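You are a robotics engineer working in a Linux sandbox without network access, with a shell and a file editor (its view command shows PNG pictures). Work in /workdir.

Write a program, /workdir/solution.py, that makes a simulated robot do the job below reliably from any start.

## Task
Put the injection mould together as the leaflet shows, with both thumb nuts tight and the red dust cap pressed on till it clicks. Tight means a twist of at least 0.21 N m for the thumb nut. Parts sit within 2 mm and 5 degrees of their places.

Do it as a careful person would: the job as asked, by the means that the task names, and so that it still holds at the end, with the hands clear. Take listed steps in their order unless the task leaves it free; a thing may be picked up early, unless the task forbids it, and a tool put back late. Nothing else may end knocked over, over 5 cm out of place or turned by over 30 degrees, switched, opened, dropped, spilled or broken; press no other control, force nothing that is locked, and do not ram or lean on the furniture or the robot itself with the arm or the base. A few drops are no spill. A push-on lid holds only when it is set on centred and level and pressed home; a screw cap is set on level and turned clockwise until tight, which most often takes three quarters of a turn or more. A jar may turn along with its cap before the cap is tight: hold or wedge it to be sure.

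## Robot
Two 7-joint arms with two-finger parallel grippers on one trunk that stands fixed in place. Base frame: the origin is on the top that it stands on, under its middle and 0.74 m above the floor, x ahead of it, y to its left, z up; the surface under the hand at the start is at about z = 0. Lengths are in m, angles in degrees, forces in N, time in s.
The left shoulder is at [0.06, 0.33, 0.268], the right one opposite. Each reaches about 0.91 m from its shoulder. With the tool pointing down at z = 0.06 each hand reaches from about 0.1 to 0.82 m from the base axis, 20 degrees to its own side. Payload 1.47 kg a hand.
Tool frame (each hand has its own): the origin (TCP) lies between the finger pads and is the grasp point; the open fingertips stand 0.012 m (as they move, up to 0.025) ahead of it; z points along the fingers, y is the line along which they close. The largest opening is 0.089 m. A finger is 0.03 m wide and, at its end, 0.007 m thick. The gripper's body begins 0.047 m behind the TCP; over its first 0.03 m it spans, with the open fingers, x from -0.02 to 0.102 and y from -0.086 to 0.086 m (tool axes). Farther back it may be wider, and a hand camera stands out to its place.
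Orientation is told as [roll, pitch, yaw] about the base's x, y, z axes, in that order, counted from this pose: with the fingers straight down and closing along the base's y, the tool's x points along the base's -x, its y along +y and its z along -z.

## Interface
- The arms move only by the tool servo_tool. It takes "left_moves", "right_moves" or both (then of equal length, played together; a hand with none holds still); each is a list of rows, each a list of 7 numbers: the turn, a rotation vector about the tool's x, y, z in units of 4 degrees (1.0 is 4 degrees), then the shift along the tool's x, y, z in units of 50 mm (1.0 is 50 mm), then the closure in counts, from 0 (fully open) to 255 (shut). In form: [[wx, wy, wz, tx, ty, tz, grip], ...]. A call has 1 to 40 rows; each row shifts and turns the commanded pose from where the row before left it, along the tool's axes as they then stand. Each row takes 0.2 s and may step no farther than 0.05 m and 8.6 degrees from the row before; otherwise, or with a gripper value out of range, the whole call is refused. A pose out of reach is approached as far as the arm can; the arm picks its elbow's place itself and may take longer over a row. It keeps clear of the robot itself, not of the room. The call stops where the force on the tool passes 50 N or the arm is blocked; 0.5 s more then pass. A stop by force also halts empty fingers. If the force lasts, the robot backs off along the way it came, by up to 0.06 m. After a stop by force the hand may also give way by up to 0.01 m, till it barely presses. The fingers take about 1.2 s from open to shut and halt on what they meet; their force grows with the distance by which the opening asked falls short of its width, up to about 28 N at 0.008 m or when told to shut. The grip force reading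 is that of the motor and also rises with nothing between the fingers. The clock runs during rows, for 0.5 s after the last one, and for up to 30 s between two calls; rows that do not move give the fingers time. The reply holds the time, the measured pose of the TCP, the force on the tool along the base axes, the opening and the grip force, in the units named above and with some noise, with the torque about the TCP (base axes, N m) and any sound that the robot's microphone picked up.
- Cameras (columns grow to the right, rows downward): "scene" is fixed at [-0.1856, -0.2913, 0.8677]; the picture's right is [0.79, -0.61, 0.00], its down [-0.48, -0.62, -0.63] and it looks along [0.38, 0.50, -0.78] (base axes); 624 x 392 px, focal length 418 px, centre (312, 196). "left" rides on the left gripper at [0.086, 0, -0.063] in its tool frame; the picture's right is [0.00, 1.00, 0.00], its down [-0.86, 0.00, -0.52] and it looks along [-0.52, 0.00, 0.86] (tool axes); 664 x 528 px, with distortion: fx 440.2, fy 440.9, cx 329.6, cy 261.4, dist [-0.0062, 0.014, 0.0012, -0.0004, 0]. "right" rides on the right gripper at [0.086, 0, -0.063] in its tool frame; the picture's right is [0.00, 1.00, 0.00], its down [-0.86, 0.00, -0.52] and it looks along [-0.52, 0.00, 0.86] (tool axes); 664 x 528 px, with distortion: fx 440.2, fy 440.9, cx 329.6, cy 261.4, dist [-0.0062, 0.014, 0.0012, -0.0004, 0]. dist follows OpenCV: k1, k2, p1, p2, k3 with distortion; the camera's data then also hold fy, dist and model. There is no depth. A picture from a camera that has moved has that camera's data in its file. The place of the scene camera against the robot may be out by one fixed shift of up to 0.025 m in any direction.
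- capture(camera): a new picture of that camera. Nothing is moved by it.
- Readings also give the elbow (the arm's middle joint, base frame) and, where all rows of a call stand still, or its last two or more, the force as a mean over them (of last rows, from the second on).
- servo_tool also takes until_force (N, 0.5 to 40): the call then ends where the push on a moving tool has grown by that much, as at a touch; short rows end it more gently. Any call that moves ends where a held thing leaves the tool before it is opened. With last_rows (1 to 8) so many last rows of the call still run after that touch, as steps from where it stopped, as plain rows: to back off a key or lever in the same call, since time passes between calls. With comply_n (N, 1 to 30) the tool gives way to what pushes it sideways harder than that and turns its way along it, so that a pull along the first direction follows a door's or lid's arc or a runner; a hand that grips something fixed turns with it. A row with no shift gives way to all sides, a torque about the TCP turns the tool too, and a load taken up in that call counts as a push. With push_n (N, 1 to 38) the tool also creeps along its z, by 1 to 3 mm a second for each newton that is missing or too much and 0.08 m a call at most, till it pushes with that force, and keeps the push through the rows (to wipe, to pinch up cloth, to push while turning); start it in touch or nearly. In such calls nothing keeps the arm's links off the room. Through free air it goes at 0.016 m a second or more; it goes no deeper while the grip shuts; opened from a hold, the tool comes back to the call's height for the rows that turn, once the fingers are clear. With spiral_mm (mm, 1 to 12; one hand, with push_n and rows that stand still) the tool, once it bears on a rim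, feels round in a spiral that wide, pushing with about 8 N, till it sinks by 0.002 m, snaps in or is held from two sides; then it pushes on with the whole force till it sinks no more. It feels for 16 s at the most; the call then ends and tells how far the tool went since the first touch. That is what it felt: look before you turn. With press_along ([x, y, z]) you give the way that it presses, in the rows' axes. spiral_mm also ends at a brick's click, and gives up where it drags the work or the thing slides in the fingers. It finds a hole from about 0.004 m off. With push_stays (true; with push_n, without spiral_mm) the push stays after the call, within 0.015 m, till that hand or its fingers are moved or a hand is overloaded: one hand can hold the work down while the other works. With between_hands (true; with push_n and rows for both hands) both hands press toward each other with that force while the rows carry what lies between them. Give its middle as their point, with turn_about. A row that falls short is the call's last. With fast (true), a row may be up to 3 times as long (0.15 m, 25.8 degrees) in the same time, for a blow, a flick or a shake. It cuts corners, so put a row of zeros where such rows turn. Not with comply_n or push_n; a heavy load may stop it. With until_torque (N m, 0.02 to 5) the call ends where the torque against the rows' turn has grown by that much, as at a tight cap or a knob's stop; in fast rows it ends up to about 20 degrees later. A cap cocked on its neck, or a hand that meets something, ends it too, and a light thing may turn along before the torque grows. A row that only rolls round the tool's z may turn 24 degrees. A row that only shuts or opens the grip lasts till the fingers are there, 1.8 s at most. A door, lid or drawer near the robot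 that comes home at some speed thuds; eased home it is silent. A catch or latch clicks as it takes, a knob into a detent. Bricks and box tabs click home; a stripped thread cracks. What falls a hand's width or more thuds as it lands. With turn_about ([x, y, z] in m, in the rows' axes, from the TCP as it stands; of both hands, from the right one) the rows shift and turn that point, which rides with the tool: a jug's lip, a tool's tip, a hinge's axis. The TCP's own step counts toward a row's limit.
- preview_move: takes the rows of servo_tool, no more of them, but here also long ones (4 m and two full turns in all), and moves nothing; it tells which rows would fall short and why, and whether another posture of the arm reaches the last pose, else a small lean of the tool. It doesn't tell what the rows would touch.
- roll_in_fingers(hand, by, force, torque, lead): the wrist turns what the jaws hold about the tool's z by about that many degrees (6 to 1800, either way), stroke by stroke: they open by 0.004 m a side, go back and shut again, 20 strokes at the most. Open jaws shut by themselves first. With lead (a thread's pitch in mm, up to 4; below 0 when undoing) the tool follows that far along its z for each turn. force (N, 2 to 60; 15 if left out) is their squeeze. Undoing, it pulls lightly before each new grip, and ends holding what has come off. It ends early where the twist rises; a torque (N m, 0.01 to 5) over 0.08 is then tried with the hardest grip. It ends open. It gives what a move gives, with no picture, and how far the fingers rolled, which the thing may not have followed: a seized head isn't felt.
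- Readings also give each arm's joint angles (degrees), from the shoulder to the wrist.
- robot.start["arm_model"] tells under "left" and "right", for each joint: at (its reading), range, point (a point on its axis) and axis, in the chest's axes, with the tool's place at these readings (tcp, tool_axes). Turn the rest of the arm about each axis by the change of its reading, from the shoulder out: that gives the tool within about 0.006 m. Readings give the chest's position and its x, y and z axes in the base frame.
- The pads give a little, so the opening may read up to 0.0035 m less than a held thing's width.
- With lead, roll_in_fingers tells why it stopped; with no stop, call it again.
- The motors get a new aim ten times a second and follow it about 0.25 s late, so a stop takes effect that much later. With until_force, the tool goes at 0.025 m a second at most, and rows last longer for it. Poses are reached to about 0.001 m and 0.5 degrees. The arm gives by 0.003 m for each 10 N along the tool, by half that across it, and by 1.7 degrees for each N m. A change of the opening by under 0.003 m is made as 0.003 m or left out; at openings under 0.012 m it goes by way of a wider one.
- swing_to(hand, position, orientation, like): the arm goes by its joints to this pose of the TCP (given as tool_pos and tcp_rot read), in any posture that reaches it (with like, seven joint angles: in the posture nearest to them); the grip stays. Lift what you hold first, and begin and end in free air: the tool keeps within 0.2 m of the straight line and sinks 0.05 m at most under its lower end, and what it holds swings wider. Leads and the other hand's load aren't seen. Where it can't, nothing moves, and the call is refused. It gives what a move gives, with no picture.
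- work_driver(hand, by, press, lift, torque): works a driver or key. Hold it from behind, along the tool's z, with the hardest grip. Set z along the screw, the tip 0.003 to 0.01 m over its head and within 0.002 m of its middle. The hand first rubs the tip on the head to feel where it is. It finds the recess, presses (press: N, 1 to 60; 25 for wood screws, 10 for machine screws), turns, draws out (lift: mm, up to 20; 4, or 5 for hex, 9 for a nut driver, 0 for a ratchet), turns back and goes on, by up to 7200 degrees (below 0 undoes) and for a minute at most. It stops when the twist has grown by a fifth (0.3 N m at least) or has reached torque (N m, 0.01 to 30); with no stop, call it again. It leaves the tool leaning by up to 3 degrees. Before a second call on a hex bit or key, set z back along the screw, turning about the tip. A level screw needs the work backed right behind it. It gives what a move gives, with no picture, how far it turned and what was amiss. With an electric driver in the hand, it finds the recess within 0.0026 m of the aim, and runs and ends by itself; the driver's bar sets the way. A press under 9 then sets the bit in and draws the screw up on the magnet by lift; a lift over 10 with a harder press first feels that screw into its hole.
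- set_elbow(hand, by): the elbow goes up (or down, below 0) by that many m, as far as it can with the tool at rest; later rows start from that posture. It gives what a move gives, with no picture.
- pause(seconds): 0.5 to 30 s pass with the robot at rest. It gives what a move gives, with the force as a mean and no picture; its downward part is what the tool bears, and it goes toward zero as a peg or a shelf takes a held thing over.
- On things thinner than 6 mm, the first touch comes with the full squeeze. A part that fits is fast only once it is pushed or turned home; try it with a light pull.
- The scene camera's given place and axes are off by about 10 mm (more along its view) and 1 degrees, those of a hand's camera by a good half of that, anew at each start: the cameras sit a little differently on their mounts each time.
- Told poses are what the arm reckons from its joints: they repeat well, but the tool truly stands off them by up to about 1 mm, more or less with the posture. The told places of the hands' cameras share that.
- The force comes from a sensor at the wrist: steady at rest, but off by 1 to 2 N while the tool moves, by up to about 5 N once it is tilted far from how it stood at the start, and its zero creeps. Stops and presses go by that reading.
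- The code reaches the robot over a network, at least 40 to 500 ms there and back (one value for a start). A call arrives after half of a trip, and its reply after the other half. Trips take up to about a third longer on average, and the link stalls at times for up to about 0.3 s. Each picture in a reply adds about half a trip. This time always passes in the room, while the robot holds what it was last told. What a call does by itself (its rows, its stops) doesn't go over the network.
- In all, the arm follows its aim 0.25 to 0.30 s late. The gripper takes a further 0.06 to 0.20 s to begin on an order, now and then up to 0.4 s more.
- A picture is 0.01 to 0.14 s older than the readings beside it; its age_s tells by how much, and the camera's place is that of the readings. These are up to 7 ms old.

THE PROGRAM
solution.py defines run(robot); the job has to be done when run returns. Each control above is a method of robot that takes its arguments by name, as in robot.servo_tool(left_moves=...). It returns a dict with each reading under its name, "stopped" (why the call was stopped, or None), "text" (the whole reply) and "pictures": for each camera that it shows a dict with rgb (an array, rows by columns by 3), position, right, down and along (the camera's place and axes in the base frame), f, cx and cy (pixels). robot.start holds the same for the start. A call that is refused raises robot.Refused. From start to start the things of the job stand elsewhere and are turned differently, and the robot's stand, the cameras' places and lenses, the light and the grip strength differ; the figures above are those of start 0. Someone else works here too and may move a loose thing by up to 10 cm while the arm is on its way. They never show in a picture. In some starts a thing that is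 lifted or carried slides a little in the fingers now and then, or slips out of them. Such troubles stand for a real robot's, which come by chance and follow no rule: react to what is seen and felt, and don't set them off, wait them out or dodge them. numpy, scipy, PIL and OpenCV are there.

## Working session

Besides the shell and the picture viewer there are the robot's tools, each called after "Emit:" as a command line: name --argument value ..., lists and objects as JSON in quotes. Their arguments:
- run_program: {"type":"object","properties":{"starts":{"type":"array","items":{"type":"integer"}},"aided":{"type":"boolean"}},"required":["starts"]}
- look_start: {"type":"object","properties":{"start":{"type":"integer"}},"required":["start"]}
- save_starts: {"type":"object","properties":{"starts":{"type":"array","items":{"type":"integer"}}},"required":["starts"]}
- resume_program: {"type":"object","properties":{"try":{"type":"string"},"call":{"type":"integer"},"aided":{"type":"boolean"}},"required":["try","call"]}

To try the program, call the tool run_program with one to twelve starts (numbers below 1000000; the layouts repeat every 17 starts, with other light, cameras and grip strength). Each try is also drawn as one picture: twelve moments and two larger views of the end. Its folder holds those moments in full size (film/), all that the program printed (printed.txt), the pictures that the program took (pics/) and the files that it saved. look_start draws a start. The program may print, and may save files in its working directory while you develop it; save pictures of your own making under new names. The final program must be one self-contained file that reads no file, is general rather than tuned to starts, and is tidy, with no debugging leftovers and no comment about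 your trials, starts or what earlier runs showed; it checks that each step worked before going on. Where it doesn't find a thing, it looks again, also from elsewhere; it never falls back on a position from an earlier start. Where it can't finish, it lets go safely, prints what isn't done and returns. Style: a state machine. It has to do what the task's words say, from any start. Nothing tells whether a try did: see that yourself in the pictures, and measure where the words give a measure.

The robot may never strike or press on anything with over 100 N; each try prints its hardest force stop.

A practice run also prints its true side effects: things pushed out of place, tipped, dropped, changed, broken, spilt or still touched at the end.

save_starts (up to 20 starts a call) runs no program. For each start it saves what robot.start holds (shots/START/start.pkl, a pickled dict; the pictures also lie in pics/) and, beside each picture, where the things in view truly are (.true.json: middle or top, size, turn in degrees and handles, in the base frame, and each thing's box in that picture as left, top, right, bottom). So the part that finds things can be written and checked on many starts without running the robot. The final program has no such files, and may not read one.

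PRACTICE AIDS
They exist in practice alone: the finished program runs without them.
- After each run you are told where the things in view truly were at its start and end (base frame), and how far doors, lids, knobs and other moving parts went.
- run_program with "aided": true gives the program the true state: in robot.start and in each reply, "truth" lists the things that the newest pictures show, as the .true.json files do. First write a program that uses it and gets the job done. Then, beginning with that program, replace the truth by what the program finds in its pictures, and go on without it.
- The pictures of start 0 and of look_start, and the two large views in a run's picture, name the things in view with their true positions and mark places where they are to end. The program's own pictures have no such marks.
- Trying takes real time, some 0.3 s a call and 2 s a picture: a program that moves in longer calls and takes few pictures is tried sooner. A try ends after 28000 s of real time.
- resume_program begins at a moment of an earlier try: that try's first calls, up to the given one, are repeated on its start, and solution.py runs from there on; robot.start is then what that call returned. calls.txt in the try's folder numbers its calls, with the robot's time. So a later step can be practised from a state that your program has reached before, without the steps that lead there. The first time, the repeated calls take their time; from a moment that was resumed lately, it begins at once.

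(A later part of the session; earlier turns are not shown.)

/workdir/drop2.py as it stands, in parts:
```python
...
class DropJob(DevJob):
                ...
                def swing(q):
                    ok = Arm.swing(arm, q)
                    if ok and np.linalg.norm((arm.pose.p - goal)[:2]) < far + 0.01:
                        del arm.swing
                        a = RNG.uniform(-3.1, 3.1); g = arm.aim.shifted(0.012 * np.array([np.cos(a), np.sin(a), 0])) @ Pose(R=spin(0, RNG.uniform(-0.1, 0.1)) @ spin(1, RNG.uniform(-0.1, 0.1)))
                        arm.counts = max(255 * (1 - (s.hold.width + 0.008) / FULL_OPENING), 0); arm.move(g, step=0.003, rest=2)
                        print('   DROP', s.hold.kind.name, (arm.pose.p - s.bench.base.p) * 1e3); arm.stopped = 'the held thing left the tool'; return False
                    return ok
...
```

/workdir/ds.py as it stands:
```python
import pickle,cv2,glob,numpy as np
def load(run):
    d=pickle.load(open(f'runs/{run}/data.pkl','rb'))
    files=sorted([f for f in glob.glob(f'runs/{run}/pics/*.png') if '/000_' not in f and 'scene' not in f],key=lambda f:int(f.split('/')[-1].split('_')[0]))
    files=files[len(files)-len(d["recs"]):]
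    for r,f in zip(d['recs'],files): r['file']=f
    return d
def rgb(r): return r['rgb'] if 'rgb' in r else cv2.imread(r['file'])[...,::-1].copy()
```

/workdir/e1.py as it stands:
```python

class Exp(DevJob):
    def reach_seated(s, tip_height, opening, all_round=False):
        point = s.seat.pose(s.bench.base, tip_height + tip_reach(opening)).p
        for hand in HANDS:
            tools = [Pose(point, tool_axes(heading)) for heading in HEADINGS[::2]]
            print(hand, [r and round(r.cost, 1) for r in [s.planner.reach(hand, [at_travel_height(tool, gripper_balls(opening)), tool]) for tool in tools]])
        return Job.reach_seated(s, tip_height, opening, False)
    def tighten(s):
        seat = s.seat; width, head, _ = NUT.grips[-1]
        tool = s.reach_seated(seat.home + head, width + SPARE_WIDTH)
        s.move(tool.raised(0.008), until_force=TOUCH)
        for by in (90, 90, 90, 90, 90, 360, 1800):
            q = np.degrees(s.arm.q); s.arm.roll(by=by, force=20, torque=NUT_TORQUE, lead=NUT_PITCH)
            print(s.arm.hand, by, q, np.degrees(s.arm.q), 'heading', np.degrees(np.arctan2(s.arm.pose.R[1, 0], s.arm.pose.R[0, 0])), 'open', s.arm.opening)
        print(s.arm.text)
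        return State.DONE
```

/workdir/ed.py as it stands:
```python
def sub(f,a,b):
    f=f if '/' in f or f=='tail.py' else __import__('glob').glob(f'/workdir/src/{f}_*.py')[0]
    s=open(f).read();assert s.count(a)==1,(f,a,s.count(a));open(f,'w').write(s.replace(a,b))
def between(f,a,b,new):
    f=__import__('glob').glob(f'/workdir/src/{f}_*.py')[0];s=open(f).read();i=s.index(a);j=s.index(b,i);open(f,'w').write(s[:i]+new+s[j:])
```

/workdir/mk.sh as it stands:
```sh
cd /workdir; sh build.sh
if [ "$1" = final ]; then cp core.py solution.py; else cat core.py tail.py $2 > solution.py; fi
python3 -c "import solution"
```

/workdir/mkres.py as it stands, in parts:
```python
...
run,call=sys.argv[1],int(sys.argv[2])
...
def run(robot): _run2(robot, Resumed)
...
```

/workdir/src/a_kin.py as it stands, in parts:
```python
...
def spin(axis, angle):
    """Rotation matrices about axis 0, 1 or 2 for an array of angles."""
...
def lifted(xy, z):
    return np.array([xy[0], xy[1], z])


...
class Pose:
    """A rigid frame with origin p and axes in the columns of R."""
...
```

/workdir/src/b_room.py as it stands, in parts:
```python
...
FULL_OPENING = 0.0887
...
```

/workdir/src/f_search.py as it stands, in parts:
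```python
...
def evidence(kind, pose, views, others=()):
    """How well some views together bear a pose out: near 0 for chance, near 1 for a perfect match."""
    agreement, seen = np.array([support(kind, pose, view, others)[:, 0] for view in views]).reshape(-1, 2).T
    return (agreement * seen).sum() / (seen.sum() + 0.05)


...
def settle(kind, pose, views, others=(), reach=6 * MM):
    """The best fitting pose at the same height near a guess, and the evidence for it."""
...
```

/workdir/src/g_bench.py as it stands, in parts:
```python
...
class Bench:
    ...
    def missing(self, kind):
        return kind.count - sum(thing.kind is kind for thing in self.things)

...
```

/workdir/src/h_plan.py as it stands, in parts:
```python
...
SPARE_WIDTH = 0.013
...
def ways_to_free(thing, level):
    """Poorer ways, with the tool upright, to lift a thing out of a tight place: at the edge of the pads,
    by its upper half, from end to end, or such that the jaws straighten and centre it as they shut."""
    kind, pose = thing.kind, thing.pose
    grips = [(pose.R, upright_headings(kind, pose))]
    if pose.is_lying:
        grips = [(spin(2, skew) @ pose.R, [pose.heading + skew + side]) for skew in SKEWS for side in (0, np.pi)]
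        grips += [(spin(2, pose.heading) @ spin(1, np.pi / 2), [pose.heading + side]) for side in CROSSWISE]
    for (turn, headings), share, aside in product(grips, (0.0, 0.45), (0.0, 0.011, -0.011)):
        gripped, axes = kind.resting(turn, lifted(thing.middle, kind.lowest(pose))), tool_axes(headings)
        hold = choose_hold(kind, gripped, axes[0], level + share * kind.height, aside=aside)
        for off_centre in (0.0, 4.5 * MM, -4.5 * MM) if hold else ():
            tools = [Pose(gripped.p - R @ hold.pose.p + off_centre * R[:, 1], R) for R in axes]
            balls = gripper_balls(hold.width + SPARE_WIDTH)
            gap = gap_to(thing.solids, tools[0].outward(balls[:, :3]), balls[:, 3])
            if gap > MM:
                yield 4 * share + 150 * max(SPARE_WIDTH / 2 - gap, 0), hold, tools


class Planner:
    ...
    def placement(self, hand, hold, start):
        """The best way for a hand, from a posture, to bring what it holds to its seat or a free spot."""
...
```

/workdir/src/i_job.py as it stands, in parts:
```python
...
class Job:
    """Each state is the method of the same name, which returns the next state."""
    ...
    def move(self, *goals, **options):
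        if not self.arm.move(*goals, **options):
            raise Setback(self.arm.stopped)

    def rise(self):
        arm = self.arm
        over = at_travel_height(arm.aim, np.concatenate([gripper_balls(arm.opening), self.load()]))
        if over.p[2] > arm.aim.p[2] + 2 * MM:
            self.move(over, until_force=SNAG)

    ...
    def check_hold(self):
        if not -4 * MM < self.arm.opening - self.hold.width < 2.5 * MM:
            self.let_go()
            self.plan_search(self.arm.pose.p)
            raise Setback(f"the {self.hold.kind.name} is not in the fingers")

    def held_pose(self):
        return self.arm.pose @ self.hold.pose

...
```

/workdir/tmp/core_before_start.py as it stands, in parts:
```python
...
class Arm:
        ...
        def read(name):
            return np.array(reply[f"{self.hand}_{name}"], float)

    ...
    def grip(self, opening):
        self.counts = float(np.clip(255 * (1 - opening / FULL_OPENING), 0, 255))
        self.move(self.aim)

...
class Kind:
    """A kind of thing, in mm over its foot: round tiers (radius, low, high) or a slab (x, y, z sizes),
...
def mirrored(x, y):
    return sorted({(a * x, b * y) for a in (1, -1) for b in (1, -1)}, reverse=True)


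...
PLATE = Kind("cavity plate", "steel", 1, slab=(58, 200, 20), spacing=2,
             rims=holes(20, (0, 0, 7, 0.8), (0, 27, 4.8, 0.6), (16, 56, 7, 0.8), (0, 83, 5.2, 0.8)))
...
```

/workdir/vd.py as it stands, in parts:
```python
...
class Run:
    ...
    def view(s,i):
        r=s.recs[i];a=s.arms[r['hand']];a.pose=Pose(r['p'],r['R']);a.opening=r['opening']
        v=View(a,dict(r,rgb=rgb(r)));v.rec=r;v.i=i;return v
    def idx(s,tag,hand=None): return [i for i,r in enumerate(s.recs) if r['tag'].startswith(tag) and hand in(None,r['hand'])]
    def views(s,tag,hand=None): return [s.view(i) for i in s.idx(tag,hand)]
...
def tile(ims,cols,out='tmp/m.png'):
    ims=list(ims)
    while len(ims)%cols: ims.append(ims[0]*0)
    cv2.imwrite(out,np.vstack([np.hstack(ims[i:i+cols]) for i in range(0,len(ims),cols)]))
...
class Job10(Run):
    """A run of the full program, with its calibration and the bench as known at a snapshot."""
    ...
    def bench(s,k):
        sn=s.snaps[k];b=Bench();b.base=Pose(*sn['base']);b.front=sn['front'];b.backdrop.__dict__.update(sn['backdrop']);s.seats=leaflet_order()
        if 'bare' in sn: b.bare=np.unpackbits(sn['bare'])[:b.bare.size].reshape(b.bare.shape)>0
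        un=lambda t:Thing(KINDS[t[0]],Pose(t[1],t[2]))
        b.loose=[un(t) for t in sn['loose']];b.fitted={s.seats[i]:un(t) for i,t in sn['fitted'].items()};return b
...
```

```bash
cd /workdir && head -12 runs/019_start33/log.txt | cut -c1-250; sed -n 255,275p runs/019_start33/calls.txt; python3 - <<'E'
from vd import *
r=Job10('019_start33')
for i in range(4):
    rec=r.recs[i];print(i,rec['tag'],rec['call'],rec['opening'],rec['p']*1e3,[(t['centre'],t['tilt']) for t in rec['truth'] if t['name']=='cavity plate'])
tile([r.view(i).rgb[::-1,::-1,::-1][:440,110:550].copy() for i in range(3)],3)
E
```

```text
== core pin [372.4  -8.7  10. ] tilt 0 left hd 100 lean -0 c 17.60 SHIFT cpu 1
255 0s pic0 APPROACH
    | truth-est [0.6 0.6 0. ] tilt 0
260 467s pic1 GRASP
   held [11.1 -0.1 31.8] open 58.1 left hd 100 lean -0 c 17.60  | truth-est [1.4 0.6 0. ] tilt 0
264 476s pic2 CARRY
   call 268 servo_tool {'until_force': 8.0} stopped in row 3 (left hand): the held thing left the tool; the commanded p tcp [139.9  18.8  72.9] F [-0.2, 0.5, 0.3] []
carry: the cavity plate is not in the fingers
271 490s pic3 RECOVER
273 494s pic3 SEARCH
   new cavity plate[420.4   0.1  10. ]/0 gone [] missing [] cpu 5
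== core pin [334.7 -14.    4. ] tilt 90 left hd 175 lean -0 c 9.86 SHIFT cpu 1
255 459.8 s capture
256 463.7 s swing_to
257 464.0 s preview_move
258 465.8 s servo_tool
259 467.1 s pause
260 467.4 s capture
261 472.2 s servo_tool
262 474.4 s servo_tool
263 475.7 s pause
264 475.9 s capture
265 481.4 s servo_tool
266 482.7 s swing_to
267 483.1 s preview_move
268 486.4 s servo_tool
269 487.7 s pause
270 488.0 s capture
271 490.2 s servo_tool
272 491.5 s pause
273 494.4 s servo_tool
274 495.6 s swing_to
275 497.1 s servo_tool
0 approach core pin 260 0.0707 [374.2 -19.4 124. ] [([0.373, -0.008, 0.01], 0)]
1 grasp core pin 264 0.0581 [373.7 -19.5  31.8] [([0.373, -0.008, 0.01], 0)]
2 carry core pin 270 0.0 [419.5 -11.2  72.7] [([0.421, 0.0, 0.01], 0)]
3 search core pin 277 0.0889 [419.   44.  219.5] [([0.421, 0.0, 0.01], 0)]
```

View /workdir/tmp/m.png

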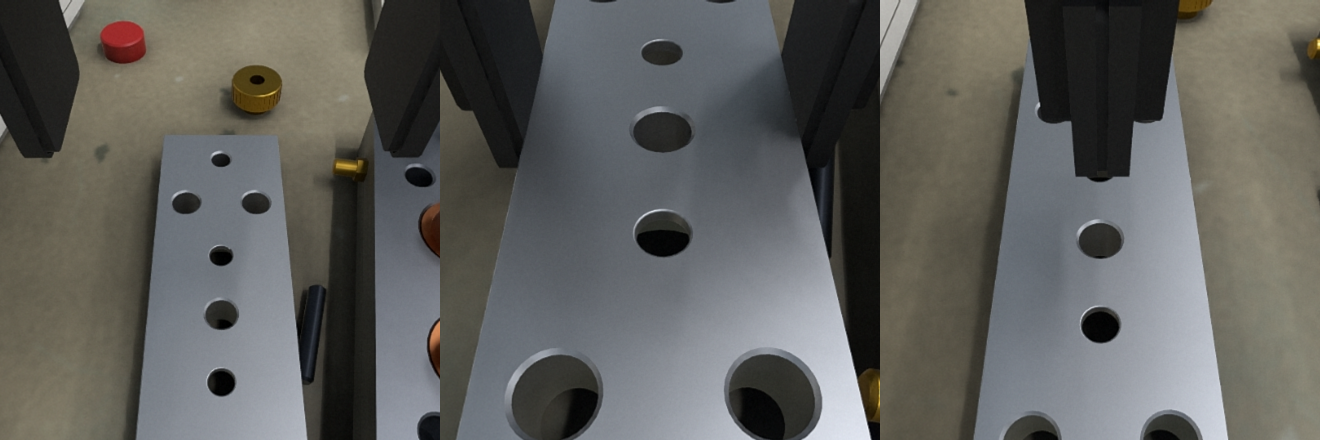

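```bash
cd /workdir && python3 - <<'E'
from ed import *
sub('h',"yield 4 * share + 150 * max(SPARE_WIDTH / 2 - gap, 0), hold, tools","yield 4 * share + 30 * abs(aside) + 150 * max(SPARE_WIDTH / 2 - gap, 0), hold, tools")
E
cat > drop3.py <<'E'

RNG = np.random.default_rng()
class Exp(DevJob):
    dropped = False
    def carry(s):
        arm = s.arm
        if s.dropped: return Job.carry(s)
        s.dropped = True
        reach = s.planner.placement(arm.hand, s.hold, arm.q); s.rise()
        f = RNG.uniform(0.25, 1.0); q = arm.q + f * (reach.posture - arm.q)
        for k in (0.33, 0.66, 1): arm.swing(arm.q + k * (q - arm.q))
        print('   DROP', round(f, 2), (s.held_pose().p - s.bench.base.p) * 1e3, np.degrees(s.held_pose().heading).round())
        arm.counts = max(255 * (1 - (s.hold.width + 0.004) / FULL_OPENING), 0); arm.move(arm.aim @ Pose((RNG.normal() * 0.003, RNG.normal() * 0.003, 0)), rest=2)
        arm.grip(0); s.check_hold()
    def search(s):
        nxt = Job.search(s)
        if STOP:
            t = [t for r in s.recs for t in r['truth'] if t['name'] == 'cavity plate'][-1]
            print('RESULT', [l for l in open('log.txt') if 'DROP' in l][0].strip(), 'lands', (np.array(t['centre']) - s.bench.base.p) * 1e3, 'tilt', t['tilt'], 'yaw', t['yaw'], 'missing', s.bench.missing(PLATE))
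            raise SystemExit
        return nxt
STOP = True
E
sed -i 's/            raise SystemExit/            s.run = None; raise KeyboardInterrupt/' drop3.py
python3 - <<'E'
s=open('/workdir/drop3.py').read()
s=s.replace("            s.run = None; raise KeyboardInterrupt\n","            raise Stop\n").replace("class Exp(DevJob):\n    dropped = False\n","class Stop(Exception): pass\nclass Exp(DevJob):\n    dropped = False\n    def run(s):\n        try: Job.run(s)\n        except Stop: pass\n")
open('/workdir/drop3.py','w').write(s)
E
for r in 44 37 38 39 43 45 47; do grep -A1 "== cavity plate" runs/021_start$r/log.txt | cut -c1-100; done; python3 mkres.py 021_start44 $(grep -A1 "== cavity plate" runs/021_start44/log.txt | tail -1 | cut -d' ' -f1) drop3.py
```

```text
== cavity plate [397.8   4.   10. ] tilt 0 left hd 100 lean -0 c 0.66  cpu 0
359 590s pic58 APPROACH
== cavity plate [367.5 -93.5  10. ] tilt 0 right hd 94 lean -0 c 1.28  cpu 0
406 769s pic58 APPROACH
== cavity plate [395.5  37.2  10. ] tilt 0 right hd -113 lean -0 c 0.66  cpu 0
341 611s pic58 APPROACH
== cavity plate [388.1 -61.8  10. ] tilt 0 right hd 86 lean -0 c 0.75  cpu 0
356 608s pic58 APPROACH
== cavity plate [ 158.1 -150.4   10. ] tilt 0 left hd -71 lean -0 c 0.69  cpu 0
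335 604s pic58 APPROACH
== cavity plate [349.4 -93.1  10. ] tilt 0 right hd -114 lean -0 c 0.67  cpu 0
369 630s pic58 APPROACH
== cavity plate [393.5 142.2  10. ] tilt 0 left hd -79 lean -0 c 0.65  cpu 0
332 595s pic58 APPROACH
resume at call 359
```

Emit:
resume_program --try "021_start44" --call 359 --aided true

```text
start 44: the program ran to its end; ended at 647 s after 36 calls; force stops 0; side effects: none; picture: runs/022_start44/film.png
truly, at the start (base frame, m): guide pillar middle [0.345, 0.233, 0.021], turned 90.0 degrees; guide pillar middle [0.417, 0.25, 0.021], turned 60.0 degrees; guide pillar middle [0.205, 0.349, 0.021], turned -36.0 degrees; guide pillar middle [0.156, 0.256, 0.021], turned 10.0 degrees; core insert middle [0.223, 0.158, 0.016], turned 46.0 degrees; core pin middle [0.358, -0.149, 0.027], turned -88.0 degrees; core insert middle [0.342, 0.284, 0.016], turned 170.0 degrees; core pin middle [0.36, -0.193, 0.027], turned -88.0 degrees; cavity plate middle [0.398, 0.004, 0.01], turned 100.0 degrees; sprue bush middle [0.197, -0.077, 0.02], turned 100.0 degrees; locating ring middle [0.175, 0.048, 0.005], turned 77.0 degrees; dust cap middle [0.268, -0.142, 0.006], turned 18.0 degrees; thumb nut middle [0.27, -0.267, 0.009], turned 86.0 degrees; thumb nut middle [0.125, -0.18, 0.009], turned 165.0 degrees; pillar block middle [0.26, 0.305, 0.008], turned -90.0 degrees; mould leaflet middle [0.59, 0.024, 0.133], turned -88.0 degrees
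truly, at the end (base frame, m): guide pillar middle [0.296, -0.036, 0.033], turned 15.0 degrees; guide pillar middle [0.296, 0.076, 0.033], turned -30.0 degrees; guide pillar middle [0.264, -0.036, 0.033], turned -82.0 degrees; guide pillar middle [0.264, 0.076, 0.033], turned 84.0 degrees; core insert middle [0.28, -0.007, 0.028], turned 52.0 degrees; core pin middle [0.28, 0.047, 0.034], turned -27.0 degrees; core insert middle [0.28, 0.047, 0.028], turned 158.0 degrees; core pin middle [0.28, -0.007, 0.034], turned -27.0 degrees; cavity plate middle [0.39, 0.012, 0.01], turned 105.0 degrees; sprue bush middle [0.197, -0.077, 0.02], turned 100.0 degrees; locating ring middle [0.175, 0.048, 0.005], turned 77.0 degrees; dust cap middle [0.268, -0.142, 0.006], turned 18.0 degrees; thumb nut middle [0.27, -0.267, 0.009], turned 86.0 degrees; thumb nut middle [0.125, -0.18, 0.009], turned 165.0 degrees; pin block middle [0.36, -0.197, 0.008], turned -88.0 degrees; mould leaflet middle [0.59, 0.024, 0.133], turned -88.0 degrees
RESULT DROP 0.36 [ 73.4 -14.  109.6] 6.0 lands [110.3  -8.   10. ] tilt 0 yaw 105.0 missing 0 setbacks 1
```

Emit:
resume_program --try "021_start44" --call 359 --aided true

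```text
start 44: the program ran to its end; ended at 647 s after 36 calls; force stops 0; side effects: none; picture: runs/023_start44/film.png
truly, at the start (base frame, m): guide pillar middle [0.345, 0.233, 0.021], turned 90.0 degrees; guide pillar middle [0.417, 0.25, 0.021], turned 60.0 degrees; guide pillar middle [0.205, 0.349, 0.021], turned -36.0 degrees; guide pillar middle [0.156, 0.256, 0.021], turned 10.0 degrees; core insert middle [0.223, 0.158, 0.016], turned 46.0 degrees; core pin middle [0.358, -0.149, 0.027], turned -88.0 degrees; core insert middle [0.342, 0.284, 0.016], turned 170.0 degrees; core pin middle [0.36, -0.193, 0.027], turned -88.0 degrees; cavity plate middle [0.398, 0.004, 0.01], turned 100.0 degrees; sprue bush middle [0.197, -0.077, 0.02], turned 100.0 degrees; locating ring middle [0.175, 0.048, 0.005], turned 77.0 degrees; dust cap middle [0.268, -0.142, 0.006], turned 18.0 degrees; thumb nut middle [0.27, -0.267, 0.009], turned 86.0 degrees; thumb nut middle [0.125, -0.18, 0.009], turned 165.0 degrees; pillar block middle [0.26, 0.305, 0.008], turned -90.0 degrees; mould leaflet middle [0.59, 0.024, 0.133], turned -88.0 degrees
truly, at the end (base frame, m): guide pillar middle [0.296, -0.036, 0.033], turned 15.0 degrees; guide pillar middle [0.296, 0.076, 0.033], turned -30.0 degrees; guide pillar middle [0.264, -0.036, 0.033], turned -82.0 degrees; guide pillar middle [0.264, 0.076, 0.033], turned 84.0 degrees; core insert middle [0.28, -0.007, 0.028], turned 52.0 degrees; core pin middle [0.28, 0.047, 0.034], turned -27.0 degrees; core insert middle [0.28, 0.047, 0.028], turned 158.0 degrees; core pin middle [0.28, -0.007, 0.034], turned -27.0 degrees; cavity plate middle [0.417, 0.023, 0.01], turned 100.0 degrees; sprue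 bush middle [0.197, -0.077, 0.02], turned 100.0 degrees; locating ring middle [0.175, 0.048, 0.005], turned 77.0 degrees; dust cap middle [0.268, -0.142, 0.006], turned 18.0 degrees; thumb nut middle [0.27, -0.267, 0.009], turned 86.0 degrees; thumb nut middle [0.125, -0.18, 0.009], turned 165.0 degrees; pin block middle [0.36, -0.197, 0.008], turned -88.0 degrees; mould leaflet middle [0.59, 0.024, 0.133], turned -88.0 degrees
RESULT DROP 0.47 [ 59.9 -12.7 109.7] 5.0 lands [137.3   3.   10. ] tilt 180 yaw 100.0 missing 0 setbacks 1
```

Emit:
resume_program --try "021_start44" --call 359 --aided true

```text
start 44: the program ran to its end; ended at 647 s after 36 calls; force stops 0; side effects: none; picture: runs/024_start44/film.png
truly, at the start (base frame, m): guide pillar middle [0.345, 0.233, 0.021], turned 90.0 degrees; guide pillar middle [0.417, 0.25, 0.021], turned 60.0 degrees; guide pillar middle [0.205, 0.349, 0.021], turned -36.0 degrees; guide pillar middle [0.156, 0.256, 0.021], turned 10.0 degrees; core insert middle [0.223, 0.158, 0.016], turned 46.0 degrees; core pin middle [0.358, -0.149, 0.027], turned -88.0 degrees; core insert middle [0.342, 0.284, 0.016], turned 170.0 degrees; core pin middle [0.36, -0.193, 0.027], turned -88.0 degrees; cavity plate middle [0.398, 0.004, 0.01], turned 100.0 degrees; sprue bush middle [0.197, -0.077, 0.02], turned 100.0 degrees; locating ring middle [0.175, 0.048, 0.005], turned 77.0 degrees; dust cap middle [0.268, -0.142, 0.006], turned 18.0 degrees; thumb nut middle [0.27, -0.267, 0.009], turned 86.0 degrees; thumb nut middle [0.125, -0.18, 0.009], turned 165.0 degrees; pillar block middle [0.26, 0.305, 0.008], turned -90.0 degrees; mould leaflet middle [0.59, 0.024, 0.133], turned -88.0 degrees
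truly, at the end (base frame, m): guide pillar middle [0.296, -0.036, 0.033], turned 15.0 degrees; guide pillar middle [0.296, 0.076, 0.033], turned -30.0 degrees; guide pillar middle [0.264, -0.036, 0.033], turned -82.0 degrees; guide pillar middle [0.264, 0.076, 0.033], turned 84.0 degrees; core insert middle [0.28, -0.007, 0.028], turned 52.0 degrees; core pin middle [0.28, 0.047, 0.034], turned -27.0 degrees; core insert middle [0.28, 0.047, 0.028], turned 158.0 degrees; core pin middle [0.28, -0.007, 0.034], turned -27.0 degrees; cavity plate middle [0.385, 0.031, 0.01], turned 105.0 degrees; sprue bush middle [0.197, -0.077, 0.02], turned 100.0 degrees; locating ring middle [0.175, 0.048, 0.005], turned 77.0 degrees; dust cap middle [0.268, -0.142, 0.006], turned 18.0 degrees; thumb nut middle [0.27, -0.267, 0.009], turned 86.0 degrees; thumb nut middle [0.125, -0.18, 0.009], turned 165.0 degrees; pin block middle [0.36, -0.197, 0.008], turned -88.0 degrees; pillar block middle [0.26, 0.305, 0.008], turned -90.0 degrees
RESULT DROP 0.93 [  7.5  -2.7 108.2] 0.0 lands [105.3  11.   10. ] tilt 180 yaw 105.0 missing 0 setbacks 1
```

Emit:
resume_program --try "021_start44" --call 359 --aided true

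```text
start 44: the program ran to its end; ended at 647 s after 36 calls; force stops 0; side effects: none; picture: runs/025_start44/film.png
truly, at the start (base frame, m): guide pillar middle [0.345, 0.233, 0.021], turned 90.0 degrees; guide pillar middle [0.417, 0.25, 0.021], turned 60.0 degrees; guide pillar middle [0.205, 0.349, 0.021], turned -36.0 degrees; guide pillar middle [0.156, 0.256, 0.021], turned 10.0 degrees; core insert middle [0.223, 0.158, 0.016], turned 46.0 degrees; core pin middle [0.358, -0.149, 0.027], turned -88.0 degrees; core insert middle [0.342, 0.284, 0.016], turned 170.0 degrees; core pin middle [0.36, -0.193, 0.027], turned -88.0 degrees; cavity plate middle [0.398, 0.004, 0.01], turned 100.0 degrees; sprue bush middle [0.197, -0.077, 0.02], turned 100.0 degrees; locating ring middle [0.175, 0.048, 0.005], turned 77.0 degrees; dust cap middle [0.268, -0.142, 0.006], turned 18.0 degrees; thumb nut middle [0.27, -0.267, 0.009], turned 86.0 degrees; thumb nut middle [0.125, -0.18, 0.009], turned 165.0 degrees; pillar block middle [0.26, 0.305, 0.008], turned -90.0 degrees; mould leaflet middle [0.59, 0.024, 0.133], turned -88.0 degrees
truly, at the end (base frame, m): guide pillar middle [0.296, -0.036, 0.033], turned 15.0 degrees; guide pillar middle [0.296, 0.076, 0.033], turned -30.0 degrees; guide pillar middle [0.264, -0.036, 0.033], turned -82.0 degrees; guide pillar middle [0.264, 0.076, 0.033], turned 84.0 degrees; core insert middle [0.28, -0.007, 0.028], turned 52.0 degrees; core pin middle [0.28, 0.047, 0.034], turned -27.0 degrees; core insert middle [0.28, 0.047, 0.028], turned 158.0 degrees; core pin middle [0.28, -0.007, 0.034], turned -27.0 degrees; cavity plate middle [0.42, 0.012, 0.01], turned 96.0 degrees; sprue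 bush middle [0.197, -0.077, 0.02], turned 100.0 degrees; locating ring middle [0.175, 0.048, 0.005], turned 77.0 degrees; dust cap middle [0.268, -0.142, 0.006], turned 18.0 degrees; thumb nut middle [0.27, -0.267, 0.009], turned 86.0 degrees; thumb nut middle [0.125, -0.18, 0.009], turned 165.0 degrees; pin block middle [0.36, -0.197, 0.008], turned -88.0 degrees; mould leaflet middle [0.59, 0.024, 0.133], turned -88.0 degrees
RESULT DROP 0.7 [ 33.7  -8.7 109.1] 3.0 lands [140.3  -8.   10. ] tilt 180 yaw 96.0 missing 0 setbacks 1
```

Emit:
resume_program --try "021_start44" --call 359 --aided true

```text
start 44: the program ran to its end; ended at 647 s after 36 calls; force stops 0; side effects: none; picture: runs/026_start44/film.png
truly, at the start (base frame, m): guide pillar middle [0.345, 0.233, 0.021], turned 90.0 degrees; guide pillar middle [0.417, 0.25, 0.021], turned 60.0 degrees; guide pillar middle [0.205, 0.349, 0.021], turned -36.0 degrees; guide pillar middle [0.156, 0.256, 0.021], turned 10.0 degrees; core insert middle [0.223, 0.158, 0.016], turned 46.0 degrees; core pin middle [0.358, -0.149, 0.027], turned -88.0 degrees; core insert middle [0.342, 0.284, 0.016], turned 170.0 degrees; core pin middle [0.36, -0.193, 0.027], turned -88.0 degrees; cavity plate middle [0.398, 0.004, 0.01], turned 100.0 degrees; sprue bush middle [0.197, -0.077, 0.02], turned 100.0 degrees; locating ring middle [0.175, 0.048, 0.005], turned 77.0 degrees; dust cap middle [0.268, -0.142, 0.006], turned 18.0 degrees; thumb nut middle [0.27, -0.267, 0.009], turned 86.0 degrees; thumb nut middle [0.125, -0.18, 0.009], turned 165.0 degrees; pillar block middle [0.26, 0.305, 0.008], turned -90.0 degrees; mould leaflet middle [0.59, 0.024, 0.133], turned -88.0 degrees
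truly, at the end (base frame, m): guide pillar middle [0.296, -0.036, 0.033], turned 15.0 degrees; guide pillar middle [0.296, 0.076, 0.033], turned -30.0 degrees; guide pillar middle [0.264, -0.036, 0.033], turned -82.0 degrees; guide pillar middle [0.264, 0.076, 0.033], turned 84.0 degrees; core insert middle [0.28, -0.007, 0.028], turned 52.0 degrees; core pin middle [0.28, 0.047, 0.034], turned -27.0 degrees; core insert middle [0.28, 0.047, 0.028], turned 158.0 degrees; core pin middle [0.28, -0.007, 0.034], turned -27.0 degrees; cavity plate middle [0.374, 0.018, 0.01], turned 91.0 degrees; sprue bush middle [0.197, -0.077, 0.02], turned 100.0 degrees; locating ring middle [0.175, 0.048, 0.005], turned 77.0 degrees; dust cap middle [0.268, -0.142, 0.006], turned 18.0 degrees; thumb nut middle [0.27, -0.267, 0.009], turned 86.0 degrees; thumb nut middle [0.125, -0.18, 0.009], turned 165.0 degrees; pin block middle [0.36, -0.197, 0.008], turned -88.0 degrees; pillar block middle [0.26, 0.305, 0.008], turned -90.0 degrees
RESULT DROP 0.89 [ 11.8  -3.3 108.1] 1.0 lands [94.3 -2.  10. ] tilt 180 yaw 91.0 missing 0 setbacks 1
```

```bash
cd /workdir && python3 - <<'E'
from vd import *
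ims=[]
for name in ('023_start44','025_start44'):
    r=Job10(name)
    ims+=[r.view(i).rgb[::-1,::-1,::-1][:440,110:550].copy() for i in r.idx('search')[:3]]
tile(ims,3)
E
```

```text
(no output)
```

View /workdir/tmp/m.png

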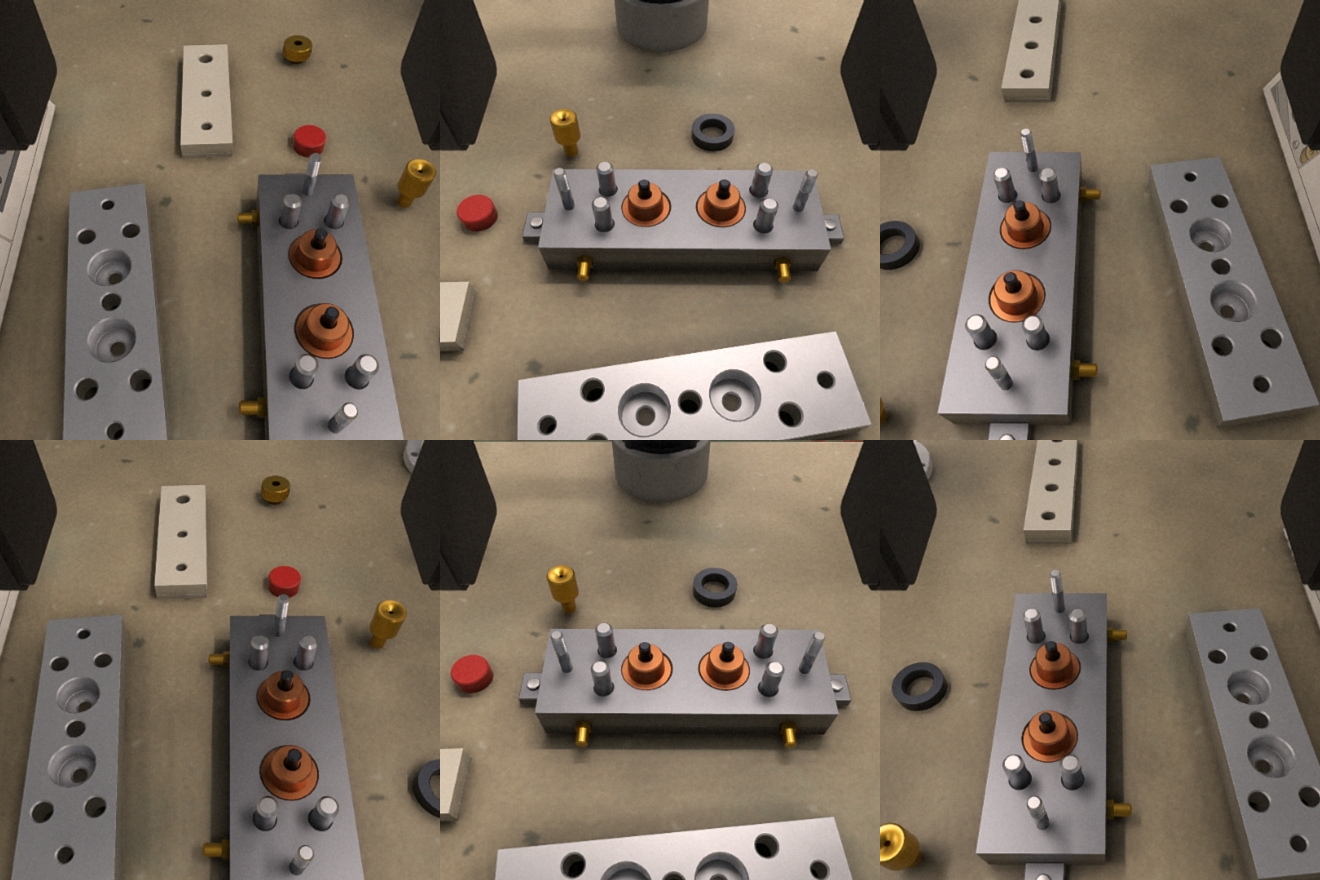

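```bash
cd /workdir && cat > t53.py <<'E'
from vd import *
for name in ('023_start44','025_start44','026_start44'):
    r=Job10(name);vs=r.views('search');t=[t for v in vs for t in v.rec['truth'] if t['name']=='cavity plate'][-1]
    pose,sc=settle(PLATE,Pose(lifted(t['centre'],0),spin(2,np.radians(t['yaw']+90))),vs);print(name,sc)
    for x,y,rs in ((0,27,np.arange(12,17,0.25)),(0,0,np.arange(5,9,0.25)),(16,56,np.arange(5,9,0.25)),(0,83,np.arange(3.5,7.5,0.25))):
        print((x,y),[(float(q),round(float(evidence(Kind('k','steel',1,rims=[(*p,20,q) for p in mirrored(x,y)]),pose,vs)),2)) for q in rs])
E
python3 t53.py
```

```text
023_start44 0.8602387427244308
(0, 27) [(12.0, 0.16), (12.25, 0.17), (12.5, 0.22), (12.75, 0.26), (13.0, 0.32), (13.25, 0.39), (13.5, 0.47), (13.75, 0.55), (14.0, 0.61), (14.25, 0.62), (14.5, 0.66), (14.75, 0.66), (15.0, 0.7), (15.25, 0.77), (15.5, 0.82), (15.75, 0.84), (16.0, 0.84), (16.25, 0.8), (16.5, 0.74), (16.75, 0.58)]
(0, 0) [(5.0, 0.79), (5.25, 0.84), (5.5, 0.87), (5.75, 0.92), (6.0, 0.93), (6.25, 0.93), (6.5, 0.93), (6.75, 0.89), (7.0, 0.88), (7.25, 0.81), (7.5, 0.8), (7.75, 0.79), (8.0, 0.8), (8.25, 0.75), (8.5, 0.66), (8.75, 0.48)]
(16, 56) [(5.0, 0.71), (5.25, 0.79), (5.5, 0.84), (5.75, 0.89), (6.0, 0.92), (6.25, 0.93), (6.5, 0.93), (6.75, 0.91), (7.0, 0.88), (7.25, 0.85), (7.5, 0.82), (7.75, 0.8), (8.0, 0.8), (8.25, 0.75), (8.5, 0.66), (8.75, 0.52)]
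(0, 83) [(3.5, 0.73), (3.75, 0.79), (4.0, 0.86), (4.25, 0.9), (4.5, 0.91), (4.75, 0.91), (5.0, 0.9), (5.25, 0.86), (5.5, 0.82), (5.75, 0.79), (6.0, 0.79), (6.25, 0.76), (6.5, 0.74), (6.75, 0.64), (7.0, 0.52), (7.25, 0.35)]
025_start44 0.8578012610016817
(0, 27) [(12.0, 0.16), (12.25, 0.19), (12.5, 0.22), (12.75, 0.24), (13.0, 0.29), (13.25, 0.35), (13.5, 0.44), (13.75, 0.52), (14.0, 0.59), (14.25, 0.62), (14.5, 0.65), (14.75, 0.66), (15.0, 0.7), (15.25, 0.77), (15.5, 0.81), (15.75, 0.83), (16.0, 0.82), (16.25, 0.77), (16.5, 0.69), (16.75, 0.55)]
(0, 0) [(5.0, 0.76), (5.25, 0.84), (5.5, 0.89), (5.75, 0.93), (6.0, 0.93), (6.25, 0.93), (6.5, 0.9), (6.75, 0.89), (7.0, 0.85), (7.25, 0.81), (7.5, 0.79), (7.75, 0.82), (8.0, 0.76), (8.25, 0.75), (8.5, 0.62), (8.75, 0.48)]
(16, 56) [(5.0, 0.67), (5.25, 0.78), (5.5, 0.85), (5.75, 0.89), (6.0, 0.91), (6.25, 0.92), (6.5, 0.9), (6.75, 0.89), (7.0, 0.86), (7.25, 0.84), (7.5, 0.81), (7.75, 0.79), (8.0, 0.78), (8.25, 0.72), (8.5, 0.63), (8.75, 0.51)]
(0, 83) [(3.5, 0.67), (3.75, 0.8), (4.0, 0.83), (4.25, 0.88), (4.5, 0.89), (4.75, 0.89), (5.0, 0.87), (5.25, 0.84), (5.5, 0.81), (5.75, 0.8), (6.0, 0.78), (6.25, 0.74), (6.5, 0.7), (6.75, 0.62), (7.0, 0.47), (7.25, 0.37)]
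026_start44 0.8615038774674263
(0, 27) [(12.0, 0.15), (12.25, 0.16), (12.5, 0.19), (12.75, 0.25), (13.0, 0.31), (13.25, 0.39), (13.5, 0.48), (13.75, 0.56), (14.0, 0.61), (14.25, 0.62), (14.5, 0.65), (14.75, 0.64), (15.0, 0.7), (15.25, 0.77), (15.5, 0.8), (15.75, 0.82), (16.0, 0.82), (16.25, 0.79), (16.5, 0.71), (16.75, 0.57)]
(0, 0) [(5.0, 0.81), (5.25, 0.88), (5.5, 0.91), (5.75, 0.93), (6.0, 0.94), (6.25, 0.94), (6.5, 0.93), (6.75, 0.92), (7.0, 0.88), (7.25, 0.83), (7.5, 0.8), (7.75, 0.82), (8.0, 0.78), (8.25, 0.74), (8.5, 0.66), (8.75, 0.45)]
(16, 56) [(5.0, 0.66), (5.25, 0.78), (5.5, 0.85), (5.75, 0.9), (6.0, 0.93), (6.25, 0.93), (6.5, 0.92), (6.75, 0.92), (7.0, 0.89), (7.25, 0.85), (7.5, 0.82), (7.75, 0.81), (8.0, 0.8), (8.25, 0.75), (8.5, 0.67), (8.75, 0.54)]
(0, 83) [(3.5, 0.68), (3.75, 0.76), (4.0, 0.84), (4.25, 0.86), (4.5, 0.9), (4.75, 0.91), (5.0, 0.9), (5.25, 0.85), (5.5, 0.8), (5.75, 0.81), (6.0, 0.78), (6.25, 0.78), (6.5, 0.74), (6.75, 0.66), (7.0, 0.53), (7.25, 0.36)]
```

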